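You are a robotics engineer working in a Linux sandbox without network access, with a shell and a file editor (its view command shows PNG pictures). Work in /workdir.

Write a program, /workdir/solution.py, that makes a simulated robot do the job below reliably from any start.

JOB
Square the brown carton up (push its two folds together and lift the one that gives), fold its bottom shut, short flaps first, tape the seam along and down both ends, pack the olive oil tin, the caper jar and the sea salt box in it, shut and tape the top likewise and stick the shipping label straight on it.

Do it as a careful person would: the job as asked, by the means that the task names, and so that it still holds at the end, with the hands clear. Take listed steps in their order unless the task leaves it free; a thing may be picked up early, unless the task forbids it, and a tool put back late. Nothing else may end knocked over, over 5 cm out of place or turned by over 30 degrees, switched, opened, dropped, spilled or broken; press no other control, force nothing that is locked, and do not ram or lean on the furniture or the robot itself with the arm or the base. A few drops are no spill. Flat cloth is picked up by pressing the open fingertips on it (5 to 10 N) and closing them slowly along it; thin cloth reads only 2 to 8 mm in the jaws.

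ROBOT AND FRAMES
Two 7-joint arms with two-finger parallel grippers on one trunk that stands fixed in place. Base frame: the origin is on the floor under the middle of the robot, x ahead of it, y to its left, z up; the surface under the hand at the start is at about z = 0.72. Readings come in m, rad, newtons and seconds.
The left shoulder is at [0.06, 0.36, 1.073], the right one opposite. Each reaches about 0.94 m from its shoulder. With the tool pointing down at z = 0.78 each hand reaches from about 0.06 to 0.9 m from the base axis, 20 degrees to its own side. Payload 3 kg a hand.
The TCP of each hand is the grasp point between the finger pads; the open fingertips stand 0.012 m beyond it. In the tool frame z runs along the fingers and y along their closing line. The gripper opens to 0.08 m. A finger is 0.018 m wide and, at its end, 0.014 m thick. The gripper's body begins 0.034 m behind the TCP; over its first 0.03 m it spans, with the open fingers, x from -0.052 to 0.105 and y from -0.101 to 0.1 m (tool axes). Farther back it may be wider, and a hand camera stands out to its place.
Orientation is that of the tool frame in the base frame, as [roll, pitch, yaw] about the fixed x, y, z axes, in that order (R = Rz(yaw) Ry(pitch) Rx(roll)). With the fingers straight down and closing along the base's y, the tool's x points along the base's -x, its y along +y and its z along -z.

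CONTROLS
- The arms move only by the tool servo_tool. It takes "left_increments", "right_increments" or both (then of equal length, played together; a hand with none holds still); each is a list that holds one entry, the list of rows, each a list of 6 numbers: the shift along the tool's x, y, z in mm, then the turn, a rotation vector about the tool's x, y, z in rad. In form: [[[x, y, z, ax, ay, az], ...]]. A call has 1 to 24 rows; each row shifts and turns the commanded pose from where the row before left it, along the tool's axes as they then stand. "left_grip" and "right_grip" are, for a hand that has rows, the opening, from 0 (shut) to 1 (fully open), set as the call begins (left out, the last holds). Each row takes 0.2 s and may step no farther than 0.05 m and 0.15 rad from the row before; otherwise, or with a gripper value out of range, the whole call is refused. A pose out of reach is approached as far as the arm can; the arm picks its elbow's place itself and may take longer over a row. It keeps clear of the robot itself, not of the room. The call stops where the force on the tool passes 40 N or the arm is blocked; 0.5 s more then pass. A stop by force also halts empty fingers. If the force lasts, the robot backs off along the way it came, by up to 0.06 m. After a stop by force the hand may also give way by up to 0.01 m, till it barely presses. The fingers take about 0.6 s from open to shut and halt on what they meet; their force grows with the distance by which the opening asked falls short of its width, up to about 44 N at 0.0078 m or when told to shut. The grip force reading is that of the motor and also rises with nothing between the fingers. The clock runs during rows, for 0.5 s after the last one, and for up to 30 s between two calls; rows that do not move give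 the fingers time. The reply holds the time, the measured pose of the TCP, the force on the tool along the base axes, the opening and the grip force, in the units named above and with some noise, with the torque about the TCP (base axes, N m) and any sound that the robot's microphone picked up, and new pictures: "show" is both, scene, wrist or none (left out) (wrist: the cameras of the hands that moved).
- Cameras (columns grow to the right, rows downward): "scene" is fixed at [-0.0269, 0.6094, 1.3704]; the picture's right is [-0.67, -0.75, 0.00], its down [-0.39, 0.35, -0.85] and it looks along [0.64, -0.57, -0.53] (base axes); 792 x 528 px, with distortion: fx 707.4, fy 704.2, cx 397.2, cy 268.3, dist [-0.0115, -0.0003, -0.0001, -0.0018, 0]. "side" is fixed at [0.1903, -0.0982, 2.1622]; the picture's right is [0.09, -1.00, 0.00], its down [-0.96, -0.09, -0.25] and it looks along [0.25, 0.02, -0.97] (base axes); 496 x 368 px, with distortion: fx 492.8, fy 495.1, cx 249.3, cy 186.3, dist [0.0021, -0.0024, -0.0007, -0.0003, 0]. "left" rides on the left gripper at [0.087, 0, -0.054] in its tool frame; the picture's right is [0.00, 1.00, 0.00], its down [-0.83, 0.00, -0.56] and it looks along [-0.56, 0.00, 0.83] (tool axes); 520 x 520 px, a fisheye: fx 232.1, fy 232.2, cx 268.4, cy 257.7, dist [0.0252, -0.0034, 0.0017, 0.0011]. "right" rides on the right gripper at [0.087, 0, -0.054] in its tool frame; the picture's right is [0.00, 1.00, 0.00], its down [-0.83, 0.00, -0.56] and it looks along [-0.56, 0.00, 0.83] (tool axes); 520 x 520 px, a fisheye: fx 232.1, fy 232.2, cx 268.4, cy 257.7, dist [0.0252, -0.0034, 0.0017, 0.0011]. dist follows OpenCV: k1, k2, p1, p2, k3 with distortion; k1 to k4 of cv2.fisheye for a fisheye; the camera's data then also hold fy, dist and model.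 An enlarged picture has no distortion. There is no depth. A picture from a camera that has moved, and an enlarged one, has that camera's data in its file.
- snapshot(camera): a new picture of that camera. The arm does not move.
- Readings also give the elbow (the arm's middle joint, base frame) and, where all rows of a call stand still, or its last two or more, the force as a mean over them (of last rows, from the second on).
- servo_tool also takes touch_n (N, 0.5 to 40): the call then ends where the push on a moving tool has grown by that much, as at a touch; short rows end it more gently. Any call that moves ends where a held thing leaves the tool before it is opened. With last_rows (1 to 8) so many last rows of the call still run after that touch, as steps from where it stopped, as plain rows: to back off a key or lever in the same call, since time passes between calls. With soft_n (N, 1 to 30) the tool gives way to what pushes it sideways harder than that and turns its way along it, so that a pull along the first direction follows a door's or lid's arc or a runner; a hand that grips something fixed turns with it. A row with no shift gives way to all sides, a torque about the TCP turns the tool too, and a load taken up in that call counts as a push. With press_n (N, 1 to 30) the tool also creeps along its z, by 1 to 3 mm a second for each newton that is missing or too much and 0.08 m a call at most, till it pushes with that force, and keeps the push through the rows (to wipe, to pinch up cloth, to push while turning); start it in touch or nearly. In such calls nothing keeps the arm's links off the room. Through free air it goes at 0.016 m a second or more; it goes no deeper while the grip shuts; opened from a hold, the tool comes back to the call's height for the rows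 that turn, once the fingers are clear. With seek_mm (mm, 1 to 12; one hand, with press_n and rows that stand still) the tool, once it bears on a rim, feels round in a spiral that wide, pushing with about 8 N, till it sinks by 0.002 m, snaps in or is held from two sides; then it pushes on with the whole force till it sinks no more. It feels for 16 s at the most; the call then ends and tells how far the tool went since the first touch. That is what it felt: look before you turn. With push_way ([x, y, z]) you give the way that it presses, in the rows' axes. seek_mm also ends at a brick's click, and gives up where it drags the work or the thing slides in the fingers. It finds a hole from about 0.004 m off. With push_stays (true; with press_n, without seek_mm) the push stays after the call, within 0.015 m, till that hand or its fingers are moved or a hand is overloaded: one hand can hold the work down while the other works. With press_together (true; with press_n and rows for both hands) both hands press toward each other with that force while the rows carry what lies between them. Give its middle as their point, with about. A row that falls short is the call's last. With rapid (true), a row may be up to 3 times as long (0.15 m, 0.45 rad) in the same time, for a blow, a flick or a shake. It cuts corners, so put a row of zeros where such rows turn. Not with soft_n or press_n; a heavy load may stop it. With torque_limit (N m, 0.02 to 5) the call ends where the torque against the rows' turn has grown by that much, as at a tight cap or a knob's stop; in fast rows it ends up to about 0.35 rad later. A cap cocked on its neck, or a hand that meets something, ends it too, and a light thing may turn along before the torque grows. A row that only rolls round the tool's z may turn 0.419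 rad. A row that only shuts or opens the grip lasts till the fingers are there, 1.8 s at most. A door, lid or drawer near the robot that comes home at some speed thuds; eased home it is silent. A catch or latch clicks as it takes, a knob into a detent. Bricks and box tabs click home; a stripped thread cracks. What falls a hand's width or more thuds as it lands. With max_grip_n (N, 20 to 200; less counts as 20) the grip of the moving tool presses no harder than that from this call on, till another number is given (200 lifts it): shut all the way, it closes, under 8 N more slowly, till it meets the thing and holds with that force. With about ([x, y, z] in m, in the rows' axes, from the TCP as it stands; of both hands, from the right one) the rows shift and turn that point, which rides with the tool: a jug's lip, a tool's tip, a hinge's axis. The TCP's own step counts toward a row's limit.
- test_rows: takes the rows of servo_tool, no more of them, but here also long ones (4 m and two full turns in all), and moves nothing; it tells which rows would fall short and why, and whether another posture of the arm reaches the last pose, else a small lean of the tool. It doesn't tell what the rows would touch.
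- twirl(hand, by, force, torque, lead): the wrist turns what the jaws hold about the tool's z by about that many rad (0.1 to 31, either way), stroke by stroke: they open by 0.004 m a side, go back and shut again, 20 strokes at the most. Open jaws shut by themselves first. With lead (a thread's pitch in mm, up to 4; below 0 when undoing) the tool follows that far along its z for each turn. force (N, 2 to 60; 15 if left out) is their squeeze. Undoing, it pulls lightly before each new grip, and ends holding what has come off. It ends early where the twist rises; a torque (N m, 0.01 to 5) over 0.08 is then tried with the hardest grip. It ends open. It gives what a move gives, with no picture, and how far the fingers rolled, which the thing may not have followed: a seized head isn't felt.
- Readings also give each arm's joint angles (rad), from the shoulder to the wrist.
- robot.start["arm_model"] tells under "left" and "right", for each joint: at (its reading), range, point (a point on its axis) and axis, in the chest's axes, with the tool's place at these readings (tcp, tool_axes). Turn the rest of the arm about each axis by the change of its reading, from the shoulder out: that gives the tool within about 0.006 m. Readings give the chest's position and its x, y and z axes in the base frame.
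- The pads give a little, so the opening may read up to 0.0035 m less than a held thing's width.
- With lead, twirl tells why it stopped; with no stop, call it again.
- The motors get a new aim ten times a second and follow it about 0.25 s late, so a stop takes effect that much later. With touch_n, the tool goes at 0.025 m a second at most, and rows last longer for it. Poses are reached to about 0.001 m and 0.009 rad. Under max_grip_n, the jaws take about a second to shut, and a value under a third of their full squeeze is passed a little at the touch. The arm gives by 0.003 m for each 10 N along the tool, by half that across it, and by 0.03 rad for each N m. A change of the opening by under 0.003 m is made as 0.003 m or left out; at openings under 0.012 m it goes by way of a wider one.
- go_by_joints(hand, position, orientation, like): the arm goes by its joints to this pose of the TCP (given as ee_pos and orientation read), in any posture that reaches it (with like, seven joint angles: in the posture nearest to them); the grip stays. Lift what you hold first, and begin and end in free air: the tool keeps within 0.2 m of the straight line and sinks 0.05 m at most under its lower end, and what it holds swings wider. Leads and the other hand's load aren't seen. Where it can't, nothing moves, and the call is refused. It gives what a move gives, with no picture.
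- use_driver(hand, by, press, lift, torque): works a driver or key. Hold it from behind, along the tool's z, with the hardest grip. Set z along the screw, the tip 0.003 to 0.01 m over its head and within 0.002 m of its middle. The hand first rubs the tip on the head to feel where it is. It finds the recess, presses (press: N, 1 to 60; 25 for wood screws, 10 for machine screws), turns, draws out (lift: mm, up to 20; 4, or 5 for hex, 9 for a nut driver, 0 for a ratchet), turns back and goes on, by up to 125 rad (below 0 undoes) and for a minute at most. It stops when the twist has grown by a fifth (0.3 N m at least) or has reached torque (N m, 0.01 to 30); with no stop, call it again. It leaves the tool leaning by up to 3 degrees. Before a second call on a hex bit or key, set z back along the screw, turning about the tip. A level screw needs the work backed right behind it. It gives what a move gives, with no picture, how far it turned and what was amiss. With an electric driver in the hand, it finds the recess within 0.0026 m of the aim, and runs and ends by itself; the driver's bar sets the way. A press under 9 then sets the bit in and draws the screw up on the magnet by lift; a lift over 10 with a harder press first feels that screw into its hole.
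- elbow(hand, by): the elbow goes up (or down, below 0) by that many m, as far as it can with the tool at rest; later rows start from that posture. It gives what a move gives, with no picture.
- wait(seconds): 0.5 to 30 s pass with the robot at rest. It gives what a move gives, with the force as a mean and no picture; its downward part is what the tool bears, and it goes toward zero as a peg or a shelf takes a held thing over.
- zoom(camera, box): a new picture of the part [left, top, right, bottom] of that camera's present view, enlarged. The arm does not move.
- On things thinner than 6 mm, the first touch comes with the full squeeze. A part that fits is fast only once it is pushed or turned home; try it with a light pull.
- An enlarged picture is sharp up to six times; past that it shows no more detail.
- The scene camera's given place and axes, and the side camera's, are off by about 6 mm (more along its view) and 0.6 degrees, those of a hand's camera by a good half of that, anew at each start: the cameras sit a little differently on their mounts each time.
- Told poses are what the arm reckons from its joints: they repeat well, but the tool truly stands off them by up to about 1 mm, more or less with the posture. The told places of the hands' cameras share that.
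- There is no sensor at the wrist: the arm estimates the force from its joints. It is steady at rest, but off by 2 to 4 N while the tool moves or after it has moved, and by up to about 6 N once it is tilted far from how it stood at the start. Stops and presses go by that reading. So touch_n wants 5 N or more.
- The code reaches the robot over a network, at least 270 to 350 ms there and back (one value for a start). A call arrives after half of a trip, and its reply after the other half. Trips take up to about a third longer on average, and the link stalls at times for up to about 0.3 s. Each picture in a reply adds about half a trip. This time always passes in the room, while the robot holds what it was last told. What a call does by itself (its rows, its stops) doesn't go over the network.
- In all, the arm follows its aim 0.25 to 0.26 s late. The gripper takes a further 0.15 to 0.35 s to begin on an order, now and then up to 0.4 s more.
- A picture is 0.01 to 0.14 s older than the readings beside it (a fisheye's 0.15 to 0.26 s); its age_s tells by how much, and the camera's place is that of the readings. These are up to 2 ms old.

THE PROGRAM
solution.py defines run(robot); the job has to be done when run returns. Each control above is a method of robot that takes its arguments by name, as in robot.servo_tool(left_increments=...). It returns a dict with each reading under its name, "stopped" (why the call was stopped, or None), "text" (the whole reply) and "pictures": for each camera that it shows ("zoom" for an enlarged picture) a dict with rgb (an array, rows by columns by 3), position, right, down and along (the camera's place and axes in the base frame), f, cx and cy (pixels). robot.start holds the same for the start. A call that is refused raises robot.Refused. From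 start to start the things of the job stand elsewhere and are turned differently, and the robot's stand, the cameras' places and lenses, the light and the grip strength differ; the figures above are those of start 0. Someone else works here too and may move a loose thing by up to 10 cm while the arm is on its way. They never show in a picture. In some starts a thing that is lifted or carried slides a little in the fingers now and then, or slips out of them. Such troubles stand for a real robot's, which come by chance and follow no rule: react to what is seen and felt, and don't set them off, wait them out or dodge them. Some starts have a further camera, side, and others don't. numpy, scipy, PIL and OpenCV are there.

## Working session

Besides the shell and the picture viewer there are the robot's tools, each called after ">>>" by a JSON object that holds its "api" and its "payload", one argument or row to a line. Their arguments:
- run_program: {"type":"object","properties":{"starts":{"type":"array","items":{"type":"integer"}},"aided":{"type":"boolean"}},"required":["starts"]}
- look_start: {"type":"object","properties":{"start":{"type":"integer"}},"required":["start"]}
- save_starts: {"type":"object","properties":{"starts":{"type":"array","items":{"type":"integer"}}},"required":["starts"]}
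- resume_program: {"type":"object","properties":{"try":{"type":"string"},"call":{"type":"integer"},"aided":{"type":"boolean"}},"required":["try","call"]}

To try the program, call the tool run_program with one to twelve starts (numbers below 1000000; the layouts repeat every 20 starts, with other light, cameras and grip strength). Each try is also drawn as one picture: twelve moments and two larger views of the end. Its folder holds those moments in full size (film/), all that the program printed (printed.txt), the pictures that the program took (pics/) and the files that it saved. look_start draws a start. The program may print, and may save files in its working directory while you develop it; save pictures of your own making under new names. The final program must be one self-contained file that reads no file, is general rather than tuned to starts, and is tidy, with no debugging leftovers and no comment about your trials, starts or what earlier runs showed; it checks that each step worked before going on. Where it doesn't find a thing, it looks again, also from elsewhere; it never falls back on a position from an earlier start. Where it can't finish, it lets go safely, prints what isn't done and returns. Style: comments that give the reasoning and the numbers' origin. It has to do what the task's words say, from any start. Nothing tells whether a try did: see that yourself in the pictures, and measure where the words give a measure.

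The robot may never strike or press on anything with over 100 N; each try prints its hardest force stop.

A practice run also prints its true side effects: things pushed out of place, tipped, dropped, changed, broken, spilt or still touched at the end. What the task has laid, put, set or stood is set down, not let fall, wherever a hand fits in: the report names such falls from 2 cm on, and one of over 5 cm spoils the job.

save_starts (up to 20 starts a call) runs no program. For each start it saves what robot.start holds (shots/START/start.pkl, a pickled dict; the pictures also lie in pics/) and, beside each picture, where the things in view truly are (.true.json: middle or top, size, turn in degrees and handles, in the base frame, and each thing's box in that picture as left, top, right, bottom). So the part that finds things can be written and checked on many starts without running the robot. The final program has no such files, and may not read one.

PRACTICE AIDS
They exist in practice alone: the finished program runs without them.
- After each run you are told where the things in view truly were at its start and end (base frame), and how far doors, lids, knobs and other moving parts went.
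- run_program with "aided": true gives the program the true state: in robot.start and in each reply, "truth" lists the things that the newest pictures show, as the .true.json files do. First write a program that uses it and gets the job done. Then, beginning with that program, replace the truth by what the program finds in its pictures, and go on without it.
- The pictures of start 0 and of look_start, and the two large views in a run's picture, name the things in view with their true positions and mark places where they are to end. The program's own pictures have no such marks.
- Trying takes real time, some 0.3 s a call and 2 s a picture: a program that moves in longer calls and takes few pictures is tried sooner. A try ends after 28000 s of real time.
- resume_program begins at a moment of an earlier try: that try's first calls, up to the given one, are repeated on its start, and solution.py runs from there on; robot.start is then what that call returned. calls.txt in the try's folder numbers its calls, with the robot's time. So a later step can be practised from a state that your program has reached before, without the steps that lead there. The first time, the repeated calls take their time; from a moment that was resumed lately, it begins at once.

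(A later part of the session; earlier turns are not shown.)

```bash
cd /workdir/dev/src; sed -n 1,380p f_job.py
```

```text
# ---------------------------------------------------------------- the job

# The ways that the carton stands, in their order: its model, the height of its Place, how far the
# numbers of its shape (rise, or skew and bends) may be from what is expected, and the shapes that it rests in.
Posture = collections.namedtuple('Posture', 'model z spread shapes')
SHUT = (0, 90, 90, 90, 90)
POSTURES = {'lying': Posture(lying_carton, TABLE, (8,), ((2,), (22,), (40,), (59,))),
            'upended': Posture(standing_carton(RIM_UPENDED, 0), RIM_UPENDED, (6, 15, 10, 15, 10),
                               ((31, 0, 0, 0, 0), (0, 82, 0, 82, 0), (0, 88, 45, 88, 45), SHUT)),
            'on end': Posture(carton_on_end, TABLE + END, (4, 4, 4, 4), ((0, 0, 0, 0),)),
            'upright': Posture(standing_carton(RIM_UPRIGHT, 90), RIM_UPRIGHT, (2, 15, 10, 15, 10),
                               ((0, 0, 0, 0, 0), (0, 0, -77, 0, -77), (0, 55, 0, 55, 0), (0, 60, 25, 60, 25), SHUT))}
TRIES = 4


class Job:
    def __init__(self, robot):
        self.arms, self.clouds, self.eyes = Arms(robot), Clouds(), {}
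        self.room = self.posture = self.box = self.shape = None
        self.station = self.packing_place = self.wanted = None
        self.put_back = None                    # while something is held: how to be rid of it safely
        self.doubted = None                     # where the carton stood when it last seemed to have moved

    # ------------------------------------------------------------ troubles

    def do(self, name, step):
        """Do a step; after a trouble, let go, look where things are now and do it again from there."""
        postures = list(POSTURES)[list(POSTURES).index(self.posture):][:2] if self.posture else []
        self.doubted = None
        for attempt in range(TRIES):
            try:
                if attempt and postures:
                    self.find_carton(postures)
                return step()
            except Trouble as trouble:
                print(f'{name}: {trouble}')
                self.let_go()
        raise Trouble(f'{name} failed {TRIES} times')

    def let_go(self):
        arms = self.arms
        put_back, self.put_back = self.put_back, None
        try:
            if put_back:
                put_back()
        except Trouble:
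            self.set_down(*(hand for hand in HANDS if arms.reading[hand + '_finger_force'] > 10))
        for hand in HANDS:
            with contextlib.suppress(Trouble):
                if arms.aim[hand][0][2] < CLEAR - 0.1:
                    arms.move(**{hand: backed(arms.aim[hand], 0.05)}, step=0.01)
        # One arm may be in the other's way till it has risen itself.
        for hand in HANDS * 2:
            with contextlib.suppress(Trouble):
                arms.rise(hand)

    def set_down(self, *hands):
        """Lower what these hands hold till it bears on something, and open them."""
        arms = self.arms
        with contextlib.suppress(Trouble):
            if hands:
                drop = TABLE + 0.02 - min(arms.aim[hand][0][2] for hand in hands)
                arms.move(**{hand: raised(arms.aim[hand], drop) for hand in hands}, step=0.005, touch_n=7)
        for hand in hands:
            arms.grip(hand, min(OPEN, arms.opening(hand) + 0.025))

    # ------------------------------------------------------------ looking

    def view(self, hand):
        picture = self.arms.call('snapshot', camera=hand)['pictures'][hand]
        if hand not in self.eyes:
            self.eyes[hand] = Eye(picture['rgb'])
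        return View(picture, self.eyes[hand])

    def views_round(self, point, hands=HANDS):
        """Pictures of a point from the left and from the right."""
        self.arms.rise(*hands)
        for hand in hands:
            self.arms.ease(hand, vantage(point, 35 + 90 * SIDE[hand]))
        return [self.view(hand) for hand in hands]

    def seek(self, what, find, hand, near):
        """find(views) from over the place where a thing was, and failing that from higher up and other sides."""
        bearing = math.degrees(math.atan2(*(SHOULDER[hand] - near)[1::-1]))
        for turn, out, up in ((0, 0.06, 0.24), (0, 0.12, 0.4), (60, 0.1, 0.36), (-60, 0.1, 0.36)):
            pose = vantage(vec(*near[:2], TABLE), bearing + turn, out, up, lean=0)
            while not within_reach(hand, pose) and out < 0.4:
                out += 0.02
                pose = vantage(vec(*near[:2], TABLE), bearing + turn, out, up, lean=0)
            with contextlib.suppress(Trouble):
                self.arms.ease(hand, pose)
            view = self.view(hand)
            place = find([view])
            if place:
                return place, view
        raise Trouble(f'the {what} is nowhere to be seen')

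    def expect(self, posture, place, shape):
        self.posture, self.box, self.shape = posture, place.level(POSTURES[posture].z), vec(*shape)

    def carton_blocks(self):
        return POSTURES[self.posture].model(vec(*self.box.numbers, *self.shape))

    def carton_solid(self):
        corners = self.box.local(dots(self.carton_blocks(), 1))
        low, high = corners.min(0), corners.max(0)
        return prism(self.box.shifted(*(low + high)[:2] / 2), *(high - low)[:2] / 2, self.box.origin[2] + high[2])

    def locate(self, posture, guess, views):
        # Shut flaps show no edges of their own, and those of the tape would mislead them.
        spread = np.where(guess[3:] > 89, 0.01, posture.spread)
        return fit(posture.model, guess, (0.02, 0.02, 5, *spread), views, 'card', reaches=(16, 12, 8, 5, 3, 2, 2))

    def see_carton(self, hands=HANDS, views=None):
        """Measure the carton, which has to be about as expected; returns the views."""
        corners = dots(self.carton_blocks(), 1)
        views = views or self.views_round(vec(*corners.mean(0)[:2], np.clip(corners[:, 2].max(), TABLE + 0.05, RIM_UPENDED)), hands)
        numbers, agree = self.locate(POSTURES[self.posture], vec(*self.box.numbers, *self.shape), views)
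        if agree < 0.45:
            raise Trouble('the carton is not as expected')
        self.expect(self.posture, Place(*numbers[:3]), numbers[3:])
        return views

    def find_carton(self, postures):
        """Search for the carton in these postures: round where it was, then round the middle of the table."""
        room = self.room
        for near in (self.box, Place(room.front + 0.2, (room.left + room.right) / 2, self.box.yaw)):
            views = self.views_round(vec(*near.origin[:2], RIM_UPENDED))
            found = [(*self.locate(POSTURES[name], guess, views), name) for name in postures for shape in POSTURES[name].shapes
                     for guess in (vec(*near.numbers, *shape), *likeliest(POSTURES[name].model, shape, near, views))]
            numbers, agree, name = max(found, key=lambda result: result[1])
            if agree > 0.45:
                self.expect(name, Place(*numbers[:3]), numbers[3:])
                self.see_carton()
                return
        raise Trouble('the carton is nowhere to be seen')

    def check_carton(self, *hands):
        """Look from where these hands are: someone may have moved the carton while they were on their way.

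        So near, a picture shows little of it. A doubt is therefore raised only once for a place, which is then measured anew.
        """
        views, expected = [self.view(hand) for hand in hands], vec(*self.box.numbers, *self.shape)
        numbers, agree = fit(POSTURES[self.posture].model, expected, (0.01, 0.01, 3, *np.ones_like(self.shape)),
                             views, 'card', reaches=(12, 6, 3, 2))
        shifted = agree > 0.45 and Place(*numbers[:3]).apart(self.box) > 0.008
        if shifted or agree < 0.22 or bare_share(self.carton_blocks(), views) > 0.27:
            if not self.doubted or self.doubted.apart(self.box) > 0.004:
                self.doubted = self.box
                raise Trouble('the carton seems to have been moved')

    def hover(self, grip, **poses):
        self.arms.go(grip=grip, rest=1, **poses)
        self.check_carton(*poses)

    def survey(self):
        arms = self.arms
        arms.go(left=(vec(0.55, 0.1, 1.2), down(0)), right=(vec(0.55, -0.4, 1.2), down(0)), grip=OPEN, rest=1)
        wide = [self.view(hand) for hand in HANDS]
        self.room = room = Room(*find_table(wide))
        middle = vec(room.front + 0.2, (room.left + room.right) / 2, TABLE)
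        flat = (find_flat_carton(wide[:1], room.on_table) or find_flat_carton(wide[1:], room.on_table)
                or self.seek('carton', lambda views: find_flat_carton(views, room.on_table), RIGHT, middle)[0])
        # Seen with the hands turned in several ways, the carton tells how the cameras sit on them.
        near = self.views_round(flat.at(0, -HALF_W, 0.05))
        for eye in self.eyes.values():
            eye.mount[:] = 0
        numbers, agree = fit(lying_carton, vec(*flat.numbers, 2), (0.02, 0.02, 5, 0.1), wide + near, 'card', calibrate=True)
        if agree < 0.6:
            raise Trouble('the pictures of the carton do not agree')
        self.expect('lying', Place(*numbers[:3]), numbers[3:])

        def found(what, find, hand, aside):
            place = find(wide[hand == RIGHT:][:1]) or find(wide + near)
            if not place:
                arms.park(LEFT if hand == RIGHT else RIGHT)
                place = self.seek(what, find, hand, middle + vec(0.08, aside, 0))[0]
            return place
        room.gun = found('tape gun', lambda views: find_gun(views, room.on_table), RIGHT, -0.28)
        room.label = found('label', lambda views: find_label(views, room.on_table), LEFT, 0.15)
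        for name in GOODS:
            room.goods[name] = found(name, lambda views: find_good(name, views, room.on_table), LEFT, 0.28)
        room.goods[TIN] = spout_ahead(room.goods[TIN], wide + near)
        room.leaflet = find_leaflet(wide[1], room) or find_leaflet(wide[0], room)
        bottom, top = plan_bottom(room, self.clouds), plan_top(room, self.clouds)
        if bottom.choice is None or top.choice is None:
            raise Trouble('there is no room to tape the carton')
        self.station, self.packing_place = bottom.choice, top.choice
        plans = bottom, top, plan_short_flaps(room, self.clouds, self.station), plan_clamping(room, self.clouds, self.station)
        self.wanted = np.vstack([plan.points for plan in plans if plan.choice])

    # ------------------------------------------------------------ the goods

    def cleared(self, planner, *arguments):
        """The planner's choice, with the goods that are in its way set aside."""
        self.room.stuck = set()
        while True:
            plan = planner(self.room, *arguments)
            if plan.choice is None:
                raise Trouble(f'there is no room ({planner.__name__})')
            stuck = next((name for name in plan.blocking if not self.set_aside(name, plan.points)), None)
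            if not stuck:
                return plan.choice
            self.room.stuck.add(stuck)

    def see_good(self, name):
        goods = self.room.goods
        self.arms.park(RIGHT)
        place, view = self.seek(name, lambda views: find_good(name, views, self.room.on_table), LEFT, goods[name].origin)
        goods[name] = Place(*place.origin[:2], wrap(place.yaw, goods[name].yaw, 180))
        if name == TIN:
            goods[name] = spout_ahead(goods[name], [view])
        return view

    def take(self, name, view, grip, packing):
        """Grip the good that was just found in this view, and lift it off the table."""
        arms, goods = self.arms, self.room.goods
        pose = good_grip(name, goods[name], *grip, packing)
        arms.go(left=raised(pose, 0.2), grip=0.074)
        # Someone may move it while the hand is on its way, so the last look is from 12 mm over it.
        for height in (0.09, PACKING[name].depth + 0.012):
            arms.move(left=raised(pose, height), step=0.02, rest=2)
            place = refit(good_model(name, GOODS[name]), goods[name], GOOD_TINTS[name], view, self.view(LEFT))
            if not place:
                raise Trouble(f'the {name} has been moved')
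            goods[name], pose = place, good_grip(name, place, *grip, packing)
        if arms.move(left=pose, step=CREEP, touch_n=7)['stopped']:
            raise Trouble(f'a finger met something at the {name}')
        self.put_back = lambda: self.put(name, good_grip(name, place, *grip[:2], 0, packing), 1.0)
        arms.grip(LEFT, 0, max_grip_n=PACKING[name].force)
        arms.move(left=raised(pose, 0.03), step=0.01)
        self.check_held(name)

    def check_held(self, name):
        if abs(self.arms.opening(LEFT) - GOODS[name][1]) > 0.006:
            self.put_back = None
            self.arms.grip(LEFT, 0.074, max_grip_n=200)
            raise Trouble(f'the {name} is not between the fingers')

    def put(self, name, pose, height, way=Z):
        """Carry a good over at that height and set it down along way; if it has slid in the fingers, it touches early."""
        arms = self.arms
        above = moved(pose, way * 0.05)
        arms.move(left=raised(arms.aim[LEFT], height - arms.aim[LEFT][0][2]), step=0.03)
        self.check_held(name)
        arms.go(left=raised(above, height - above[0][2]), step=0.03, turn=0.1)
        self.check_held(name)
        arms.move(left=above, step=0.015)
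        arms.move(left=pose, step=CREEP, touch_n=10)
        pose, self.put_back = arms.aim[LEFT], None
        arms.grip(LEFT, GOODS[name][1] + 0.007, max_grip_n=200)
        arms.move(left=moved(pose, way * 0.04), step=0.01)
        arms.rise(LEFT)

    def set_aside(self, name, needed):
        """Move a good off the needed points; False if it can't be taken or has nowhere to go."""
        room = self.room
        view = self.see_good(name)
        grip = plan_pick(room, name, self.carton_solid(), False).choice
        spot = grip and plan_parking(room, name, grip, self.carton_solid(), needed, self.wanted, self.packing_place).choice
        if spot:
            self.take(name, view, grip, False)
            self.put(name, raised(good_grip(name, spot, *grip[:2], 0, False), 0.001), TABLE + 0.2)
            room.goods[name] = spot
        return bool(spot)

    def pack(self, name):
        room, packing = self.room, PACKING[name]
        if name in room.goods:
            view = self.see_good(name)
            plan = plan_pick(room, name, open_carton(self.box), True)
            if plan.choice is None or plan.blocking:
                if plan.choice is None:
                    self.set_aside(name, dots(self.carton_blocks()))
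                self.cleared(plan_pick, name, open_carton(self.box), True)
                view = self.see_good(name)
                plan = plan_pick(room, name, open_carton(self.box), True)
            if plan.choice is None or plan.blocking:
                raise Trouble(f'the hand does not fit at the {name}')
            self.take(name, view, plan.choice, True)
            # A tin that goes in spout first is longer by the spout on that side.
            x = packing.x - 0.012 * (name == TIN and plan.choice[0] == 0)
            pose = top_grip(self.box.shifted(x, 0), packing.z, packing.put_lean)
            self.put(name, pose, 0.98, -pose[1][:, 2])
        was = room.goods.pop(name, None)
        if not lies_in(name, self.box, self.see_carton()):
            room.goods[name] = was or self.box
            raise Trouble(f'the {name} is not in the carton')

    # ------------------------------------------------------------ squaring and turning

    def slide_flat(self):
        """Slide the flat carton, under both hands, to where they fit at its folds."""
        arms = self.arms
        for _ in range(5):
            goal = self.cleared(plan_squaring, self.clouds, self.box)
            flat = self.box
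            if goal.apart(flat) < 0.001 and abs(goal.yaw - flat.yaw) < 1:
                return
            aside, *swings = self.cleared(plan_sliding, flat, goal)

            def hands(s, at):
                return sliding(at[0], s, aside, swings[s < 0], at[1])
            self.hover(OPEN, left=hands(1, (flat, 0.1)), right=hands(-1, (flat, 0.1)))
            arms.both(hands, [(flat, 0.02)], step=0.02, rest=1)
            self.check_carton(*HANDS)
            arms.both(hands, [(flat, 0)], step=CREEP, rest=1)
            arms.both(hands, [(place, 0) for place in between(flat, goal, 5)[1:]], step=0.01, turn=0.05, rest=1)
            arms.both(hands, [(goal, 0.02)], step=0.01)
            self.box = goal
            self.see_carton()
        raise Trouble('the flat carton does not slide')

    def square(self):
        arms = self.arms
        if self.shape[0] < 6:
            self.slide_flat()
        start = self.shape[0]
        if start >= 45:
            return
        flat = self.box.shifted(0, drift(start))

        def hands(s, at):
            return squaring(flat, *at)[s < 0]
        self.hover(0.05, left=raised(hands(1, (start, 0.021)), 0.1), right=raised(hands(-1, (start, 0.021)), 0.1))
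        arms.both(lambda s, z: raised(hands(s, (start, 0.021)), z), [0.02], step=0.02, rest=1)
        self.check_carton(*HANDS)
        arms.both(hands, [(start, 0.021)], step=0.005)
        arms.both(hands, [(start, 0)], step=0.002, rest=2)
        # The creases spring back by half, so the walls go to 121 degrees to rest at about 60.
        rises = [rise for rise in (*range(3, 10), *range(10, 71, 2), *range(73, 122, 3)) if rise > start]
        arms.both(hands, [(rise, 0) for rise in (*rises, *range(118, 69, -3), 67, 64, 62, 60)])
        arms.move(left=moved(arms.aim[LEFT], flat.y * 0.02 + Z * 0.01),
                  right=moved(arms.aim[RIGHT], -flat.y * 0.03 - Z * 0.005), step=CREEP)
        arms.move(left=moved(arms.aim[LEFT], flat.y * 0.02 + Z * 0.15), right=moved(arms.aim[RIGHT], -flat.y * 0.03 + Z * 0.08))
        self.expect('lying', flat.shifted(0, -SQUARE_DRIFT), [59])
        self.see_carton()
        if self.shape[0] < 45:
            raise Trouble('the carton did not rise')

    def pinch_flap(self):
        self.put_back = lambda: self.set_down(LEFT)
        self.arms.grip(LEFT, 0)
        self.check_flap()

    def check_flap(self):
        if not 0.0015 < self.arms.opening(LEFT) < 0.008:
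            self.put_back = None
            self.arms.grip(LEFT, 0.03)
            raise Trouble('the flap is not between the fingers')

    def tip_over(self, middle, point, end):
        """Pinch the level flap at point and swing the carton under the hand, from middle to end."""
        arms = self.arms
        arms.park(RIGHT)
        arms.ease(LEFT, (vec(*point[:2], CLEAR) + vec(-0.03, 0.05, 0), down(-90)))
        way = quarter_turn(middle, end)
        for swing in (-20, -35, -8, -50):
            pinch = level_pinch(middle, point, swing)
            before = moved(pinch, -middle.x * 0.045)
            approach = [(before[0] + Z * 0.15 - middle.x * 0.02, rot(middle.y, 40) @ pinch[1]), before]
            if arms.can(LEFT, [*approach, pinch, *carried(pinch, middle.origin, way)]):
                break
        else:
            raise Trouble('the arm cannot turn the carton from where it is')
        self.hover(0.04, left=approach)
        arms.move(left=pinch, step=SLOW)
        self.pinch_flap()
        poses = carried(pinch, middle.origin, way)
        for part in (poses[:2], poses[2:]):
            arms.move(left=part, step=0.018, turn=0.1)
            self.check_flap()
        arms.move(left=raised(arms.aim[LEFT], -0.011), step=0.003, rest=1)
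        self.put_back = None
        arms.grip(LEFT, 0.03)
        arms.move(left=raised(arms.aim[LEFT], 0.05), step=0.02)

    def upend(self):
        if self.posture != 'lying':
```

```bash
cd /workdir/dev/src; sed -n 381,730p f_job.py
```

```text
            return
        self.square()
        goal = self.cleared(plan_short_flaps, self.clouds, self.station)
        flat, rise = self.box, math.radians(self.shape[0])
        lean = vec(0, -math.cos(rise), math.sin(rise)) * HALF_W
        middle = flat.shifted(0, lean[1]).level(TABLE + BOARD + lean[2])
        point = flat.at(*(2 * lean + vec(0.021 - HEIGHT / 2 - FLAP, 0.017, 1.5 * BOARD)))
        self.tip_over(middle, point, goal.shifted(0, 0, -90).level(RIM_UPENDED - HEIGHT / 2))
        self.expect('upended', goal, [90 - self.shape[0], 0, 0, 0, 0])
        self.see_carton()

    def nudge(self, goal):
        """Turn the carton on the spot and push it across its seam, between the fingers of both hands."""
        arms, box = self.arms, self.box
        goal = goal.level(box.origin[2])
        turned = Place(*box.origin[:2], goal.yaw, box.origin[2])
        self.hover(OPEN, left=raised(nudging(box, 1, 0.04), 0.12), right=raised(nudging(box, -1, 0.04), 0.12))
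        arms.both(lambda s, gap: nudging(box, s, gap), [0.02], step=0.02)
        arms.both(lambda s, gap: nudging(box, s, gap), [0.001], step=CREEP)
        arms.both(lambda s, place: nudging(place, s, 0), between(box, turned, 12) + [goal], step=0.01, rest=1)
        arms.both(lambda s, gap: nudging(goal, s, gap), [0.02], step=0.01)
        self.box = goal
        self.see_carton()

    def lay_on_end(self):
        arms = self.arms
        if self.posture != 'upended':
            return
        self.nudge(self.cleared(plan_clamping, self.clouds, self.box))
        goal = self.cleared(plan_on_end, self.clouds, self.box)
        box = self.box
        arms.go(left=raised(clamping(box, 1, 0.04), 0.12), right=raised(clamping(box, -1, 0.04), 0.12), grip=0.05)
        arms.both(lambda s, gap: clamping(box, s, gap), [0.02], step=0.025)
        # 5 mm into each wall make 8 N, which hold the empty carton.
        arms.both(lambda s, gap: clamping(box, s, gap), [-0.005], step=0.003, rest=2)
        self.put_back = lambda: self.set_down(*HANDS)
        middle = box.level(RIM_UPENDED - HEIGHT / 2)
        way = quarter_turn(middle, goal.level(TABLE + END))
        arms.move(**{hand: carried(arms.aim[hand], middle.origin, way) for hand in HANDS}, step=0.014, turn=0.09)
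        arms.move(**{hand: raised(arms.aim[hand], -0.012) for hand in HANDS}, step=0.003, rest=1)
        self.put_back = None
        arms.move(**{hand: [moved(arms.aim[hand], goal.y * SIDE[hand] * 0.025),
                            moved(arms.aim[hand], goal.y * SIDE[hand] * 0.06 + Z * 0.15)] for hand in HANDS}, step=0.025)
        self.expect('on end', goal, [0, 0, 0, 0])
        self.see_carton()

    def stand_up(self):
        if self.posture != 'on end':
            return
        self.packing_place = goal = self.cleared(plan_top, self.clouds)
        for name, place in list(self.room.goods.items()):
            if crowding(self.room, name, place, goal) > 8:
                self.set_aside(name, sweep(self.clouds.top, goal)())
        point = self.box.at(0.016 - HEIGHT / 2 + SHORT_DROP - FLAP, 0, HALF_L + BOARD / 2)
        self.tip_over(self.box, point, goal.shifted(0, 0, 3).level(TABLE + BOARD + HEIGHT / 2))
        self.expect('upright', goal, [0, 0, 0, 0, 0])
        self.see_carton()

    # ------------------------------------------------------------ flaps

    def fold_bottom_short(self):
        arms, box = self.arms, self.box

        def hands(s, at):
            return short_push(box, s, *at)
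        self.hover(OPEN, left=raised(hands(1, (0, 0.04)), 0.12), right=raised(hands(-1, (0, 0.04)), 0.12))
        arms.both(hands, [(0, 0.03)], step=0.03)
        arms.both(hands, [(0, 0)], step=0.005)
        # A crease keeps 55 % of its bend, so they go to 150 degrees to rest nearly level.
        arms.both(hands, [(bend, 0) for bend in (*range(3, 31, 3), *range(35, 151, 5))], rest=2)
        arms.both(hands, [(bend, 0.002) for bend in range(145, 49, -8)])
        self.expect('upended', box, [0, 82, 0, 82, 0])
        self.see_carton()
        if min(self.shape[1], self.shape[3]) < 45 or abs(self.shape[0]) > 10:
            raise Trouble('the short flaps did not fold')

    def shift_to_station(self):
        arms = self.arms
        goal = self.cleared(plan_bottom, self.clouds).level(RIM_UPENDED)
        pinch = upright_pinch(self.box, 1)
        arms.park(RIGHT)
        self.hover(0.04, left=raised(pinch, 0.1))
        arms.move(left=pinch, step=SLOW)
        self.pinch_flap()
        arms.move(left=raised(upright_pinch(goal, 1), 0.001), step=0.015, turn=0.08, rest=1)
        self.put_back = None
        arms.grip(LEFT, 0.04)
        self.box = goal
        self.see_carton()
        if self.box.apart(goal) > 0.015 or abs(self.box.yaw - goal.yaw) > 5:
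            raise Trouble('the carton did not come along')

    def splay(self):
        """Bend the long flaps outward, out of the way of the hand that packs."""
        arms, box = self.arms, self.box

        def hands(s, at):
            return splaying(box, s, *at)
        self.hover(0.06, left=raised(hands(1, (0, 0)), 0.1), right=raised(hands(-1, (0, 0)), 0.1))
        arms.both(lambda s, z: raised(hands(s, (0, 0.018)), z), [0.04], step=0.02)
        arms.both(hands, [(0, 0.018), *((bend, 0) for bend in (*range(0, -31, -3), *range(-35, -141, -5)))], step=0.005, rest=2)
        arms.both(hands, [(bend, 0.003) for bend in range(-140, -59, 8)], step=0.02)
        self.expect('upright', box, [0, 0, -77, 0, -77])
        self.see_carton()
        if max(self.shape[2], self.shape[4]) > -60:
            raise Trouble('the long flaps did not stay out')

    def unsplay(self):
        arms, box = self.arms, self.box
        start = min(self.shape[2], self.shape[4])

        def hands(s, at):
            return unsplaying(box, s, *at)
        self.hover(0.06, left=raised(hands(1, (start, 0.015)), 0.15), right=raised(hands(-1, (start, 0.015)), 0.15))
        arms.both(lambda s, z: raised(hands(s, (start, 0.015)), z), [0.04])
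        arms.both(hands, [(start, 0.015)], step=0.008)
        # They spring back by 25 degrees.
        arms.both(hands, [(bend, 0) for bend in (*np.arange(start, 23, 4), 24)], step=0.005, rest=2)
        arms.both(hands, [(bend, 0) for bend in range(24, -25, -8)])
        self.expect('upright', box, [0, 0, -2, 0, -2])
        self.see_carton()
        if min(self.shape[2], self.shape[4]) < -25:
            raise Trouble('the long flaps did not come up')

    def fold_top_short(self):
        arms, box = self.arms, self.box
        arms.park(RIGHT)
        # The near flap can go deep, over the jar; the far one meets the salt box soon after 100 degrees.
        for s, deepest in ((-1, 112), (1, 101)):
            arms.go(left=short_press(box, s, 0, 0.08), grip=0)
            arms.move(left=short_press(box, s, 0, 0.015), step=0.02)
            arms.move(left=short_press(box, s, 0), step=0.003)
            arms.move(left=[short_press(box, s, bend) for bend in (*range(2, 41, 2), *range(43, deepest + 1, 3))], rest=2)
            arms.move(left=[*(short_press(box, s, bend, 0.003) for bend in range(deepest, 45, -8)), short_press(box, s, 45, 0.1)])
        self.expect('upright', box, [0, 52, -2, 58, -2])
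        self.see_carton()
        if min(self.shape[1], self.shape[3]) < 35:
            raise Trouble('the short flaps did not fold')

    def fold_long(self):
        """Shut the long flaps over the short ones; ends with the left hand holding both down."""
        arms, box = self.arms, self.box
        bends = (0, *range(2, 39, 2))
        arms.go(right=moved(long_press(box, -1, 0, 0.1), -box.y * 0.14), grip=0.06)
        # The long flaps jam on short ones that are not level, so the left hand holds those down at first.
        held = bool(max(self.shape[2], self.shape[4]) < 25)
        self.hover(OPEN, left=hold_short(box, 0.12, 0.01, 18))
        if held:
            arms.move(left=hold_short(box, 0.055, 0.01, 18), step=0.02)
            arms.move(left=[hold_short(box, 0.006, 0.008, 18), hold_short(box, 0.004, -0.005, 18), hold_short(box, 0, -0.005, 5),
                            hold_short(box, -0.006)], step=0.005, turn=0.05)
        arms.move(right=[moved(long_press(box, -1, 0, 0.02), -box.y * 0.05), long_press(box, -1, 0, 0.015)])
        arms.move(right=[long_press(box, -1, bend) for bend in bends], step=0.003)
        arms.move(left=[hold_short(box, 0.07)] * held + [moved(hold_short(box, 0.12), box.y * 0.04)], step=0.02)
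        arms.move(left=long_press(box, 1, 0, 0.012), grip=0.06)
        arms.move(left=[long_press(box, 1, bend) for bend in bends], step=0.003)
        arms.both(lambda s, bend: long_press(box, s, bend), range(41, 93, 3), rest=2)
        hold = hold_long(box, -0.008)

        def letting_go(s):
            return [*(long_press(box, s, bend, 0.004) for bend in range(85, 34, -8)), moved(long_press(box, s, 35, 0.03), box.y * s * 0.03)]
        if self.posture == 'upended':
            # The empty carton stays put only if the hold comes down evenly on both flaps.
            arms.move(left=letting_go(1), right=letting_go(-1))
            arms.go(left=hold_long(box, 0.14), right=moved(arms.aim[RIGHT], Z * 0.1 - box.y * 0.1), grip=OPEN)
            arms.move(left=hold_long(box, 0.06), step=0.02)
            arms.move(left=hold, step=0.005, rest=2)
        else:
            # The top's short flaps would push the long ones open again, so the right hand keeps its flap down meanwhile.
            arms.move(right=moved(long_press(box, -1, 92), box.axes @ vec(0.045, -0.012, 0)), step=0.008)
            arms.move(left=letting_go(1))
            arms.go(left=backed(hold, 0.12), grip=OPEN)
            arms.move(left=backed(hold, 0.03), step=0.01)
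            arms.move(left=hold, step=CREEP, rest=2)
            arms.move(right=[backed(arms.aim[RIGHT], 0.05), raised(backed(arms.aim[RIGHT], 0.08), 0.12)], step=0.02)
        self.expect(self.posture, box, SHUT)
        self.see_carton([RIGHT])

    # ------------------------------------------------------------ tape and label

    def take_gun(self):
        """The left hand holds the flaps meanwhile, so this step looks after its own second tries."""
        arms, room = self.arms, self.room
        for _ in range(TRIES):
            room.gun, view = self.seek('tape gun', lambda views: find_gun(views, room.on_table), RIGHT, room.gun.at(0.08, 0))
            arms.go(right=raised(self.gun_grip(), 0.2), grip=0.04)
            # Someone may move it while the hand is on its way, so the last look is from 15 mm over its roll.
            for height in (0.11, 0.055):
                arms.move(right=raised(self.gun_grip(), height), step=0.02, rest=2)
                place = refit(gun_model, room.gun, 'red', view, self.view(RIGHT))
                if not place:
                    break
                room.gun = place
            if not place or arms.move(right=raised(self.gun_grip(), 0.008), step=CREEP, touch_n=8)['stopped']:
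                continue
            arms.move(right=self.gun_grip(), step=CREEP)
            self.put_back = self.put_gun
            arms.grip(RIGHT, 0)
            for height, step in ((0.04, 0.008), (0.3, 0.025)):
                if self.has_gun():
                    arms.move(right=raised(self.gun_grip(), height), step=step)
            if self.has_gun():
                return
            self.put_back = None
            arms.grip(RIGHT, 0.04)
        raise Trouble('the tape gun does not stay between the fingers')

    def gun_grip(self):
        return holding((self.room.gun.origin, self.room.gun.axes), GUN_GRASP)

    def has_gun(self):
        """Its handle is 22 mm thick; a gun that is twisted in the jaws forces them apart."""
        return 0.018 < self.arms.opening(RIGHT) < 0.0255

    def put_gun(self):
        arms, pose = self.arms, self.gun_grip()
        arms.rise(RIGHT)
        if arms.opening(RIGHT) > 0.018:
            arms.go(right=raised(pose, 0.36), step=0.03, turn=0.1)
            arms.move(right=raised(pose, 0.06), step=0.03)
            arms.move(right=raised(pose, 0.001), step=0.005, touch_n=10)
        self.put_back = None
        arms.grip(RIGHT, 0.04)
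        arms.rise(RIGHT)

    def roll_tape(self):
        """One strip: up the far end, along the seam and down the near end."""
        arms, box, r = self.arms, self.box, ROLLER_R

        def gun(x, z, lean):
            return holding(gun_at(box, x, z, lean), GUN_GRASP)
        arms.go(right=[moved(gun(0.06, 0.11, -10), -box.y * 0.1), gun(END + 0.02, 0.08, -15), gun(END + 0.03, 0.02, -25)],
                step=0.03, turn=0.1)
        if not self.has_gun():
            raise Trouble('the tape gun slipped')
        arms.move(right=gun(END + r + 0.012, -0.04, -25), step=0.02)
        # The long gun gives: 9 mm into the wall and 4 mm into the top make the 5 N that stick the tape.
        arms.move(right=gun(END + r - 0.009, -0.04, -25), step=0.003, rest=2)
        arms.heard = ''
        # The roller clears the step at the ends of the flaps: pushed ahead of the hand, it would jam there.
        arms.move(right=[gun(END + r - 0.009, -0.004, -25), gun(END + r - 0.006, 0.006, -24), gun(END + 0.004, r + 0.005, -20),
                         gun(END - 0.012, r + 0.005, -12), gun(END - 0.018, r - 0.004, -10), gun(0.05, r - 0.004, -5)],
                  step=0.005, rest=2)
        if 'rip' not in arms.heard:
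            raise Trouble('the tape did not come off the roll')
        # The first 55 mm of tape hold the flaps, so the left hand can make way.
        arms.move(left=hold_long(box, 0.04), step=0.01)
        arms.go(left=[moved(hold_long(box, 0.08), box.y * 0.15), moved(hold_side(box, 0.08), box.y * 0.1), hold_side(box, 0.015)])
        arms.move(left=hold_side(box, -0.008), step=0.003, rest=2)
        arms.move(right=[gun(-0.04, r - 0.004, 15), gun(0.01 - END, r - 0.004, 30)], step=0.008)
        # On the near end the gun leans far over, or its blade would meet the tape.
        arms.heard = ''
        arms.move(right=[gun(-END - r / 2, r - 0.005, 40), gun(-END - r - 0.004, 0.002, 54), gun(-END - r - 0.004, -0.006, 54),
                         gun(-END - r + 0.006, -0.008, 54), gun(-END - r + 0.006, -0.036, 54)], step=0.0035, rest=1)
        for z, lean in ((-0.044, 54), (-0.05, 54), (-0.05, 44), (-0.05, 40), (-0.05, 36)):
            arms.move(right=gun(-END - r + 0.0055, z, lean), step=0.0035, turn=0.03, rest=2)
            if 'snap' in arms.heard:
                break
        arms.move(right=gun(-END - 0.03, z, lean), step=CREEP)
        arms.move(right=[gun(-END - 0.04, 0.05, 30), moved(gun(-END, 0.08, 0), -box.y * 0.2)], step=0.03, turn=0.1)
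        arms.move(left=hold_side(box, 0.05), step=0.02)

    def shut_and_tape(self):
        arms = self.arms
        if min(self.shape[2], self.shape[4]) < 80:
            self.fold_long()
        else:
            arms.park(RIGHT)
            arms.go(left=hold_long(self.box, 0.1), grip=OPEN)
            arms.move(left=hold_long(self.box, 0.02), step=0.02)
            arms.move(left=hold_long(self.box, -0.008), step=CREEP, rest=2)
        self.take_gun()
        self.roll_tape()
        arms.park(LEFT)
        self.put_gun()
        for hand in HANDS:
            arms.ease(hand, vantage(self.box.at(SIDE[hand] * 0.09, 0), self.box.yaw + 135 - 90 * SIDE[hand], 0.11, 0.16, 20))
        views = self.see_carton(views=[self.view(hand) for hand in HANDS])
        seam, *legs = tape_cover(self.box, views)
        if seam < 0.85 or min(legs) < 0.03:
            raise Trouble(f'the tape covers {seam:.0%} of the seam and runs {min(legs) * 1000:.0f} mm down one end')

    def stick_label(self):
        arms, room = self.arms, self.room
        goal = self.cleared(plan_labelling, self.clouds, self.box)
        if goal is not self.box:
            self.nudge(goal)
        box = self.box
        arms.park(RIGHT)
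        room.label, _ = self.seek('label', lambda views: find_label(views, room.on_table), LEFT, room.label.origin)
        fetch, pull = label_way(room.label)
        arms.go(left=[raised(fetch[0], 0.15), fetch[0]], grip=0.04)
        arms.move(left=fetch[1], step=0.01)
        arms.move(left=fetch[2:], step=0.005, rest=1)
        arms.grip(LEFT, 0)
        arms.move(left=pull, step=0.005)
        # As on the leaflet, it goes in the middle of one half of the top. It hangs at 47 degrees:
        # its far end touches first, and then the hand lets it down.
        spot = box.shifted(LABEL_L / 2, HALF_W + BOARD - LABEL_W / 2)

        def laying(x, z, pitch):
            return label_pinch(spot, x, 0, z, pitch)
        arms.go(left=laying(-0.067, 0.11, 35), step=0.02, turn=0.07, rest=3)
        arms.move(left=[laying(-0.067, 0.069, 35), laying(-0.078, 0.054, 35), laying(-0.086, 0.038, 40),
                        laying(-0.089, 0.025, 48), laying(-0.088, 0.017, 55)], step=CREEP, turn=0.04, rest=2)
        arms.grip(LEFT, 0.012)
        arms.move(left=laying(-0.118, 0.02, 55), step=0.003, rest=2)
        arms.move(left=[laying(-0.135, 0.035, 55), laying(-0.135, 0.1, 70)], step=0.01)
        arms.go(left=top_grip(spot.shifted(-0.019, 0), RIM_UPRIGHT + 0.08, 0), grip=0.03)
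        for x in (-0.019, -0.057, -0.09):
            pressing = top_grip(spot.shifted(x, 0), RIM_UPRIGHT - 0.003, 0)
            arms.move(left=raised(pressing, 0.025), step=0.02)
            arms.move(left=pressing, step=CREEP, rest=2)
            arms.move(left=raised(pressing, 0.03), step=0.01)
        views = self.views_round(box.origin)
        self.see_carton(views=views)
        label = find_label(views, lambda x, y: Place(x, y, 0).apart(self.box) < END, RIM_UPRIGHT + BOARD)
        print('  label', label and (fm(self.box.local(label.origin) * 1000, 1), wrap(label.yaw - self.box.yaw, period=180)))

    def steps(self):
        return [('finding the things', self.survey),
                ('squaring the carton', self.square),
                ('turning its bottom up', self.upend),
                ('folding the short bottom flaps', self.fold_bottom_short),
                ('moving it to where it is taped', self.shift_to_station),
                ('shutting and taping the bottom', self.shut_and_tape),
                ('laying it on its end', self.lay_on_end),
                ('standing it on its bottom', self.stand_up),
                ('opening the top', self.splay),
                *((f'packing the {name}', lambda name=name: self.pack(name)) for name in GOODS),
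                ('raising the long top flaps', self.unsplay),
                ('folding the short top flaps', self.fold_top_short),
                ('shutting and taping the top', self.shut_and_tape),
                ('sticking the label on', self.stick_label)]


def run(robot):
    job = Job(robot)
    steps = job.steps()
    for k, (name, step) in enumerate(steps):
        try:
            job.do(name, step)
        except Trouble as trouble:
            print(f'{trouble}. Not done: ' + ', '.join(name for name, _ in steps[k:]))
            return
    print('The carton is packed, taped and labelled.')
```

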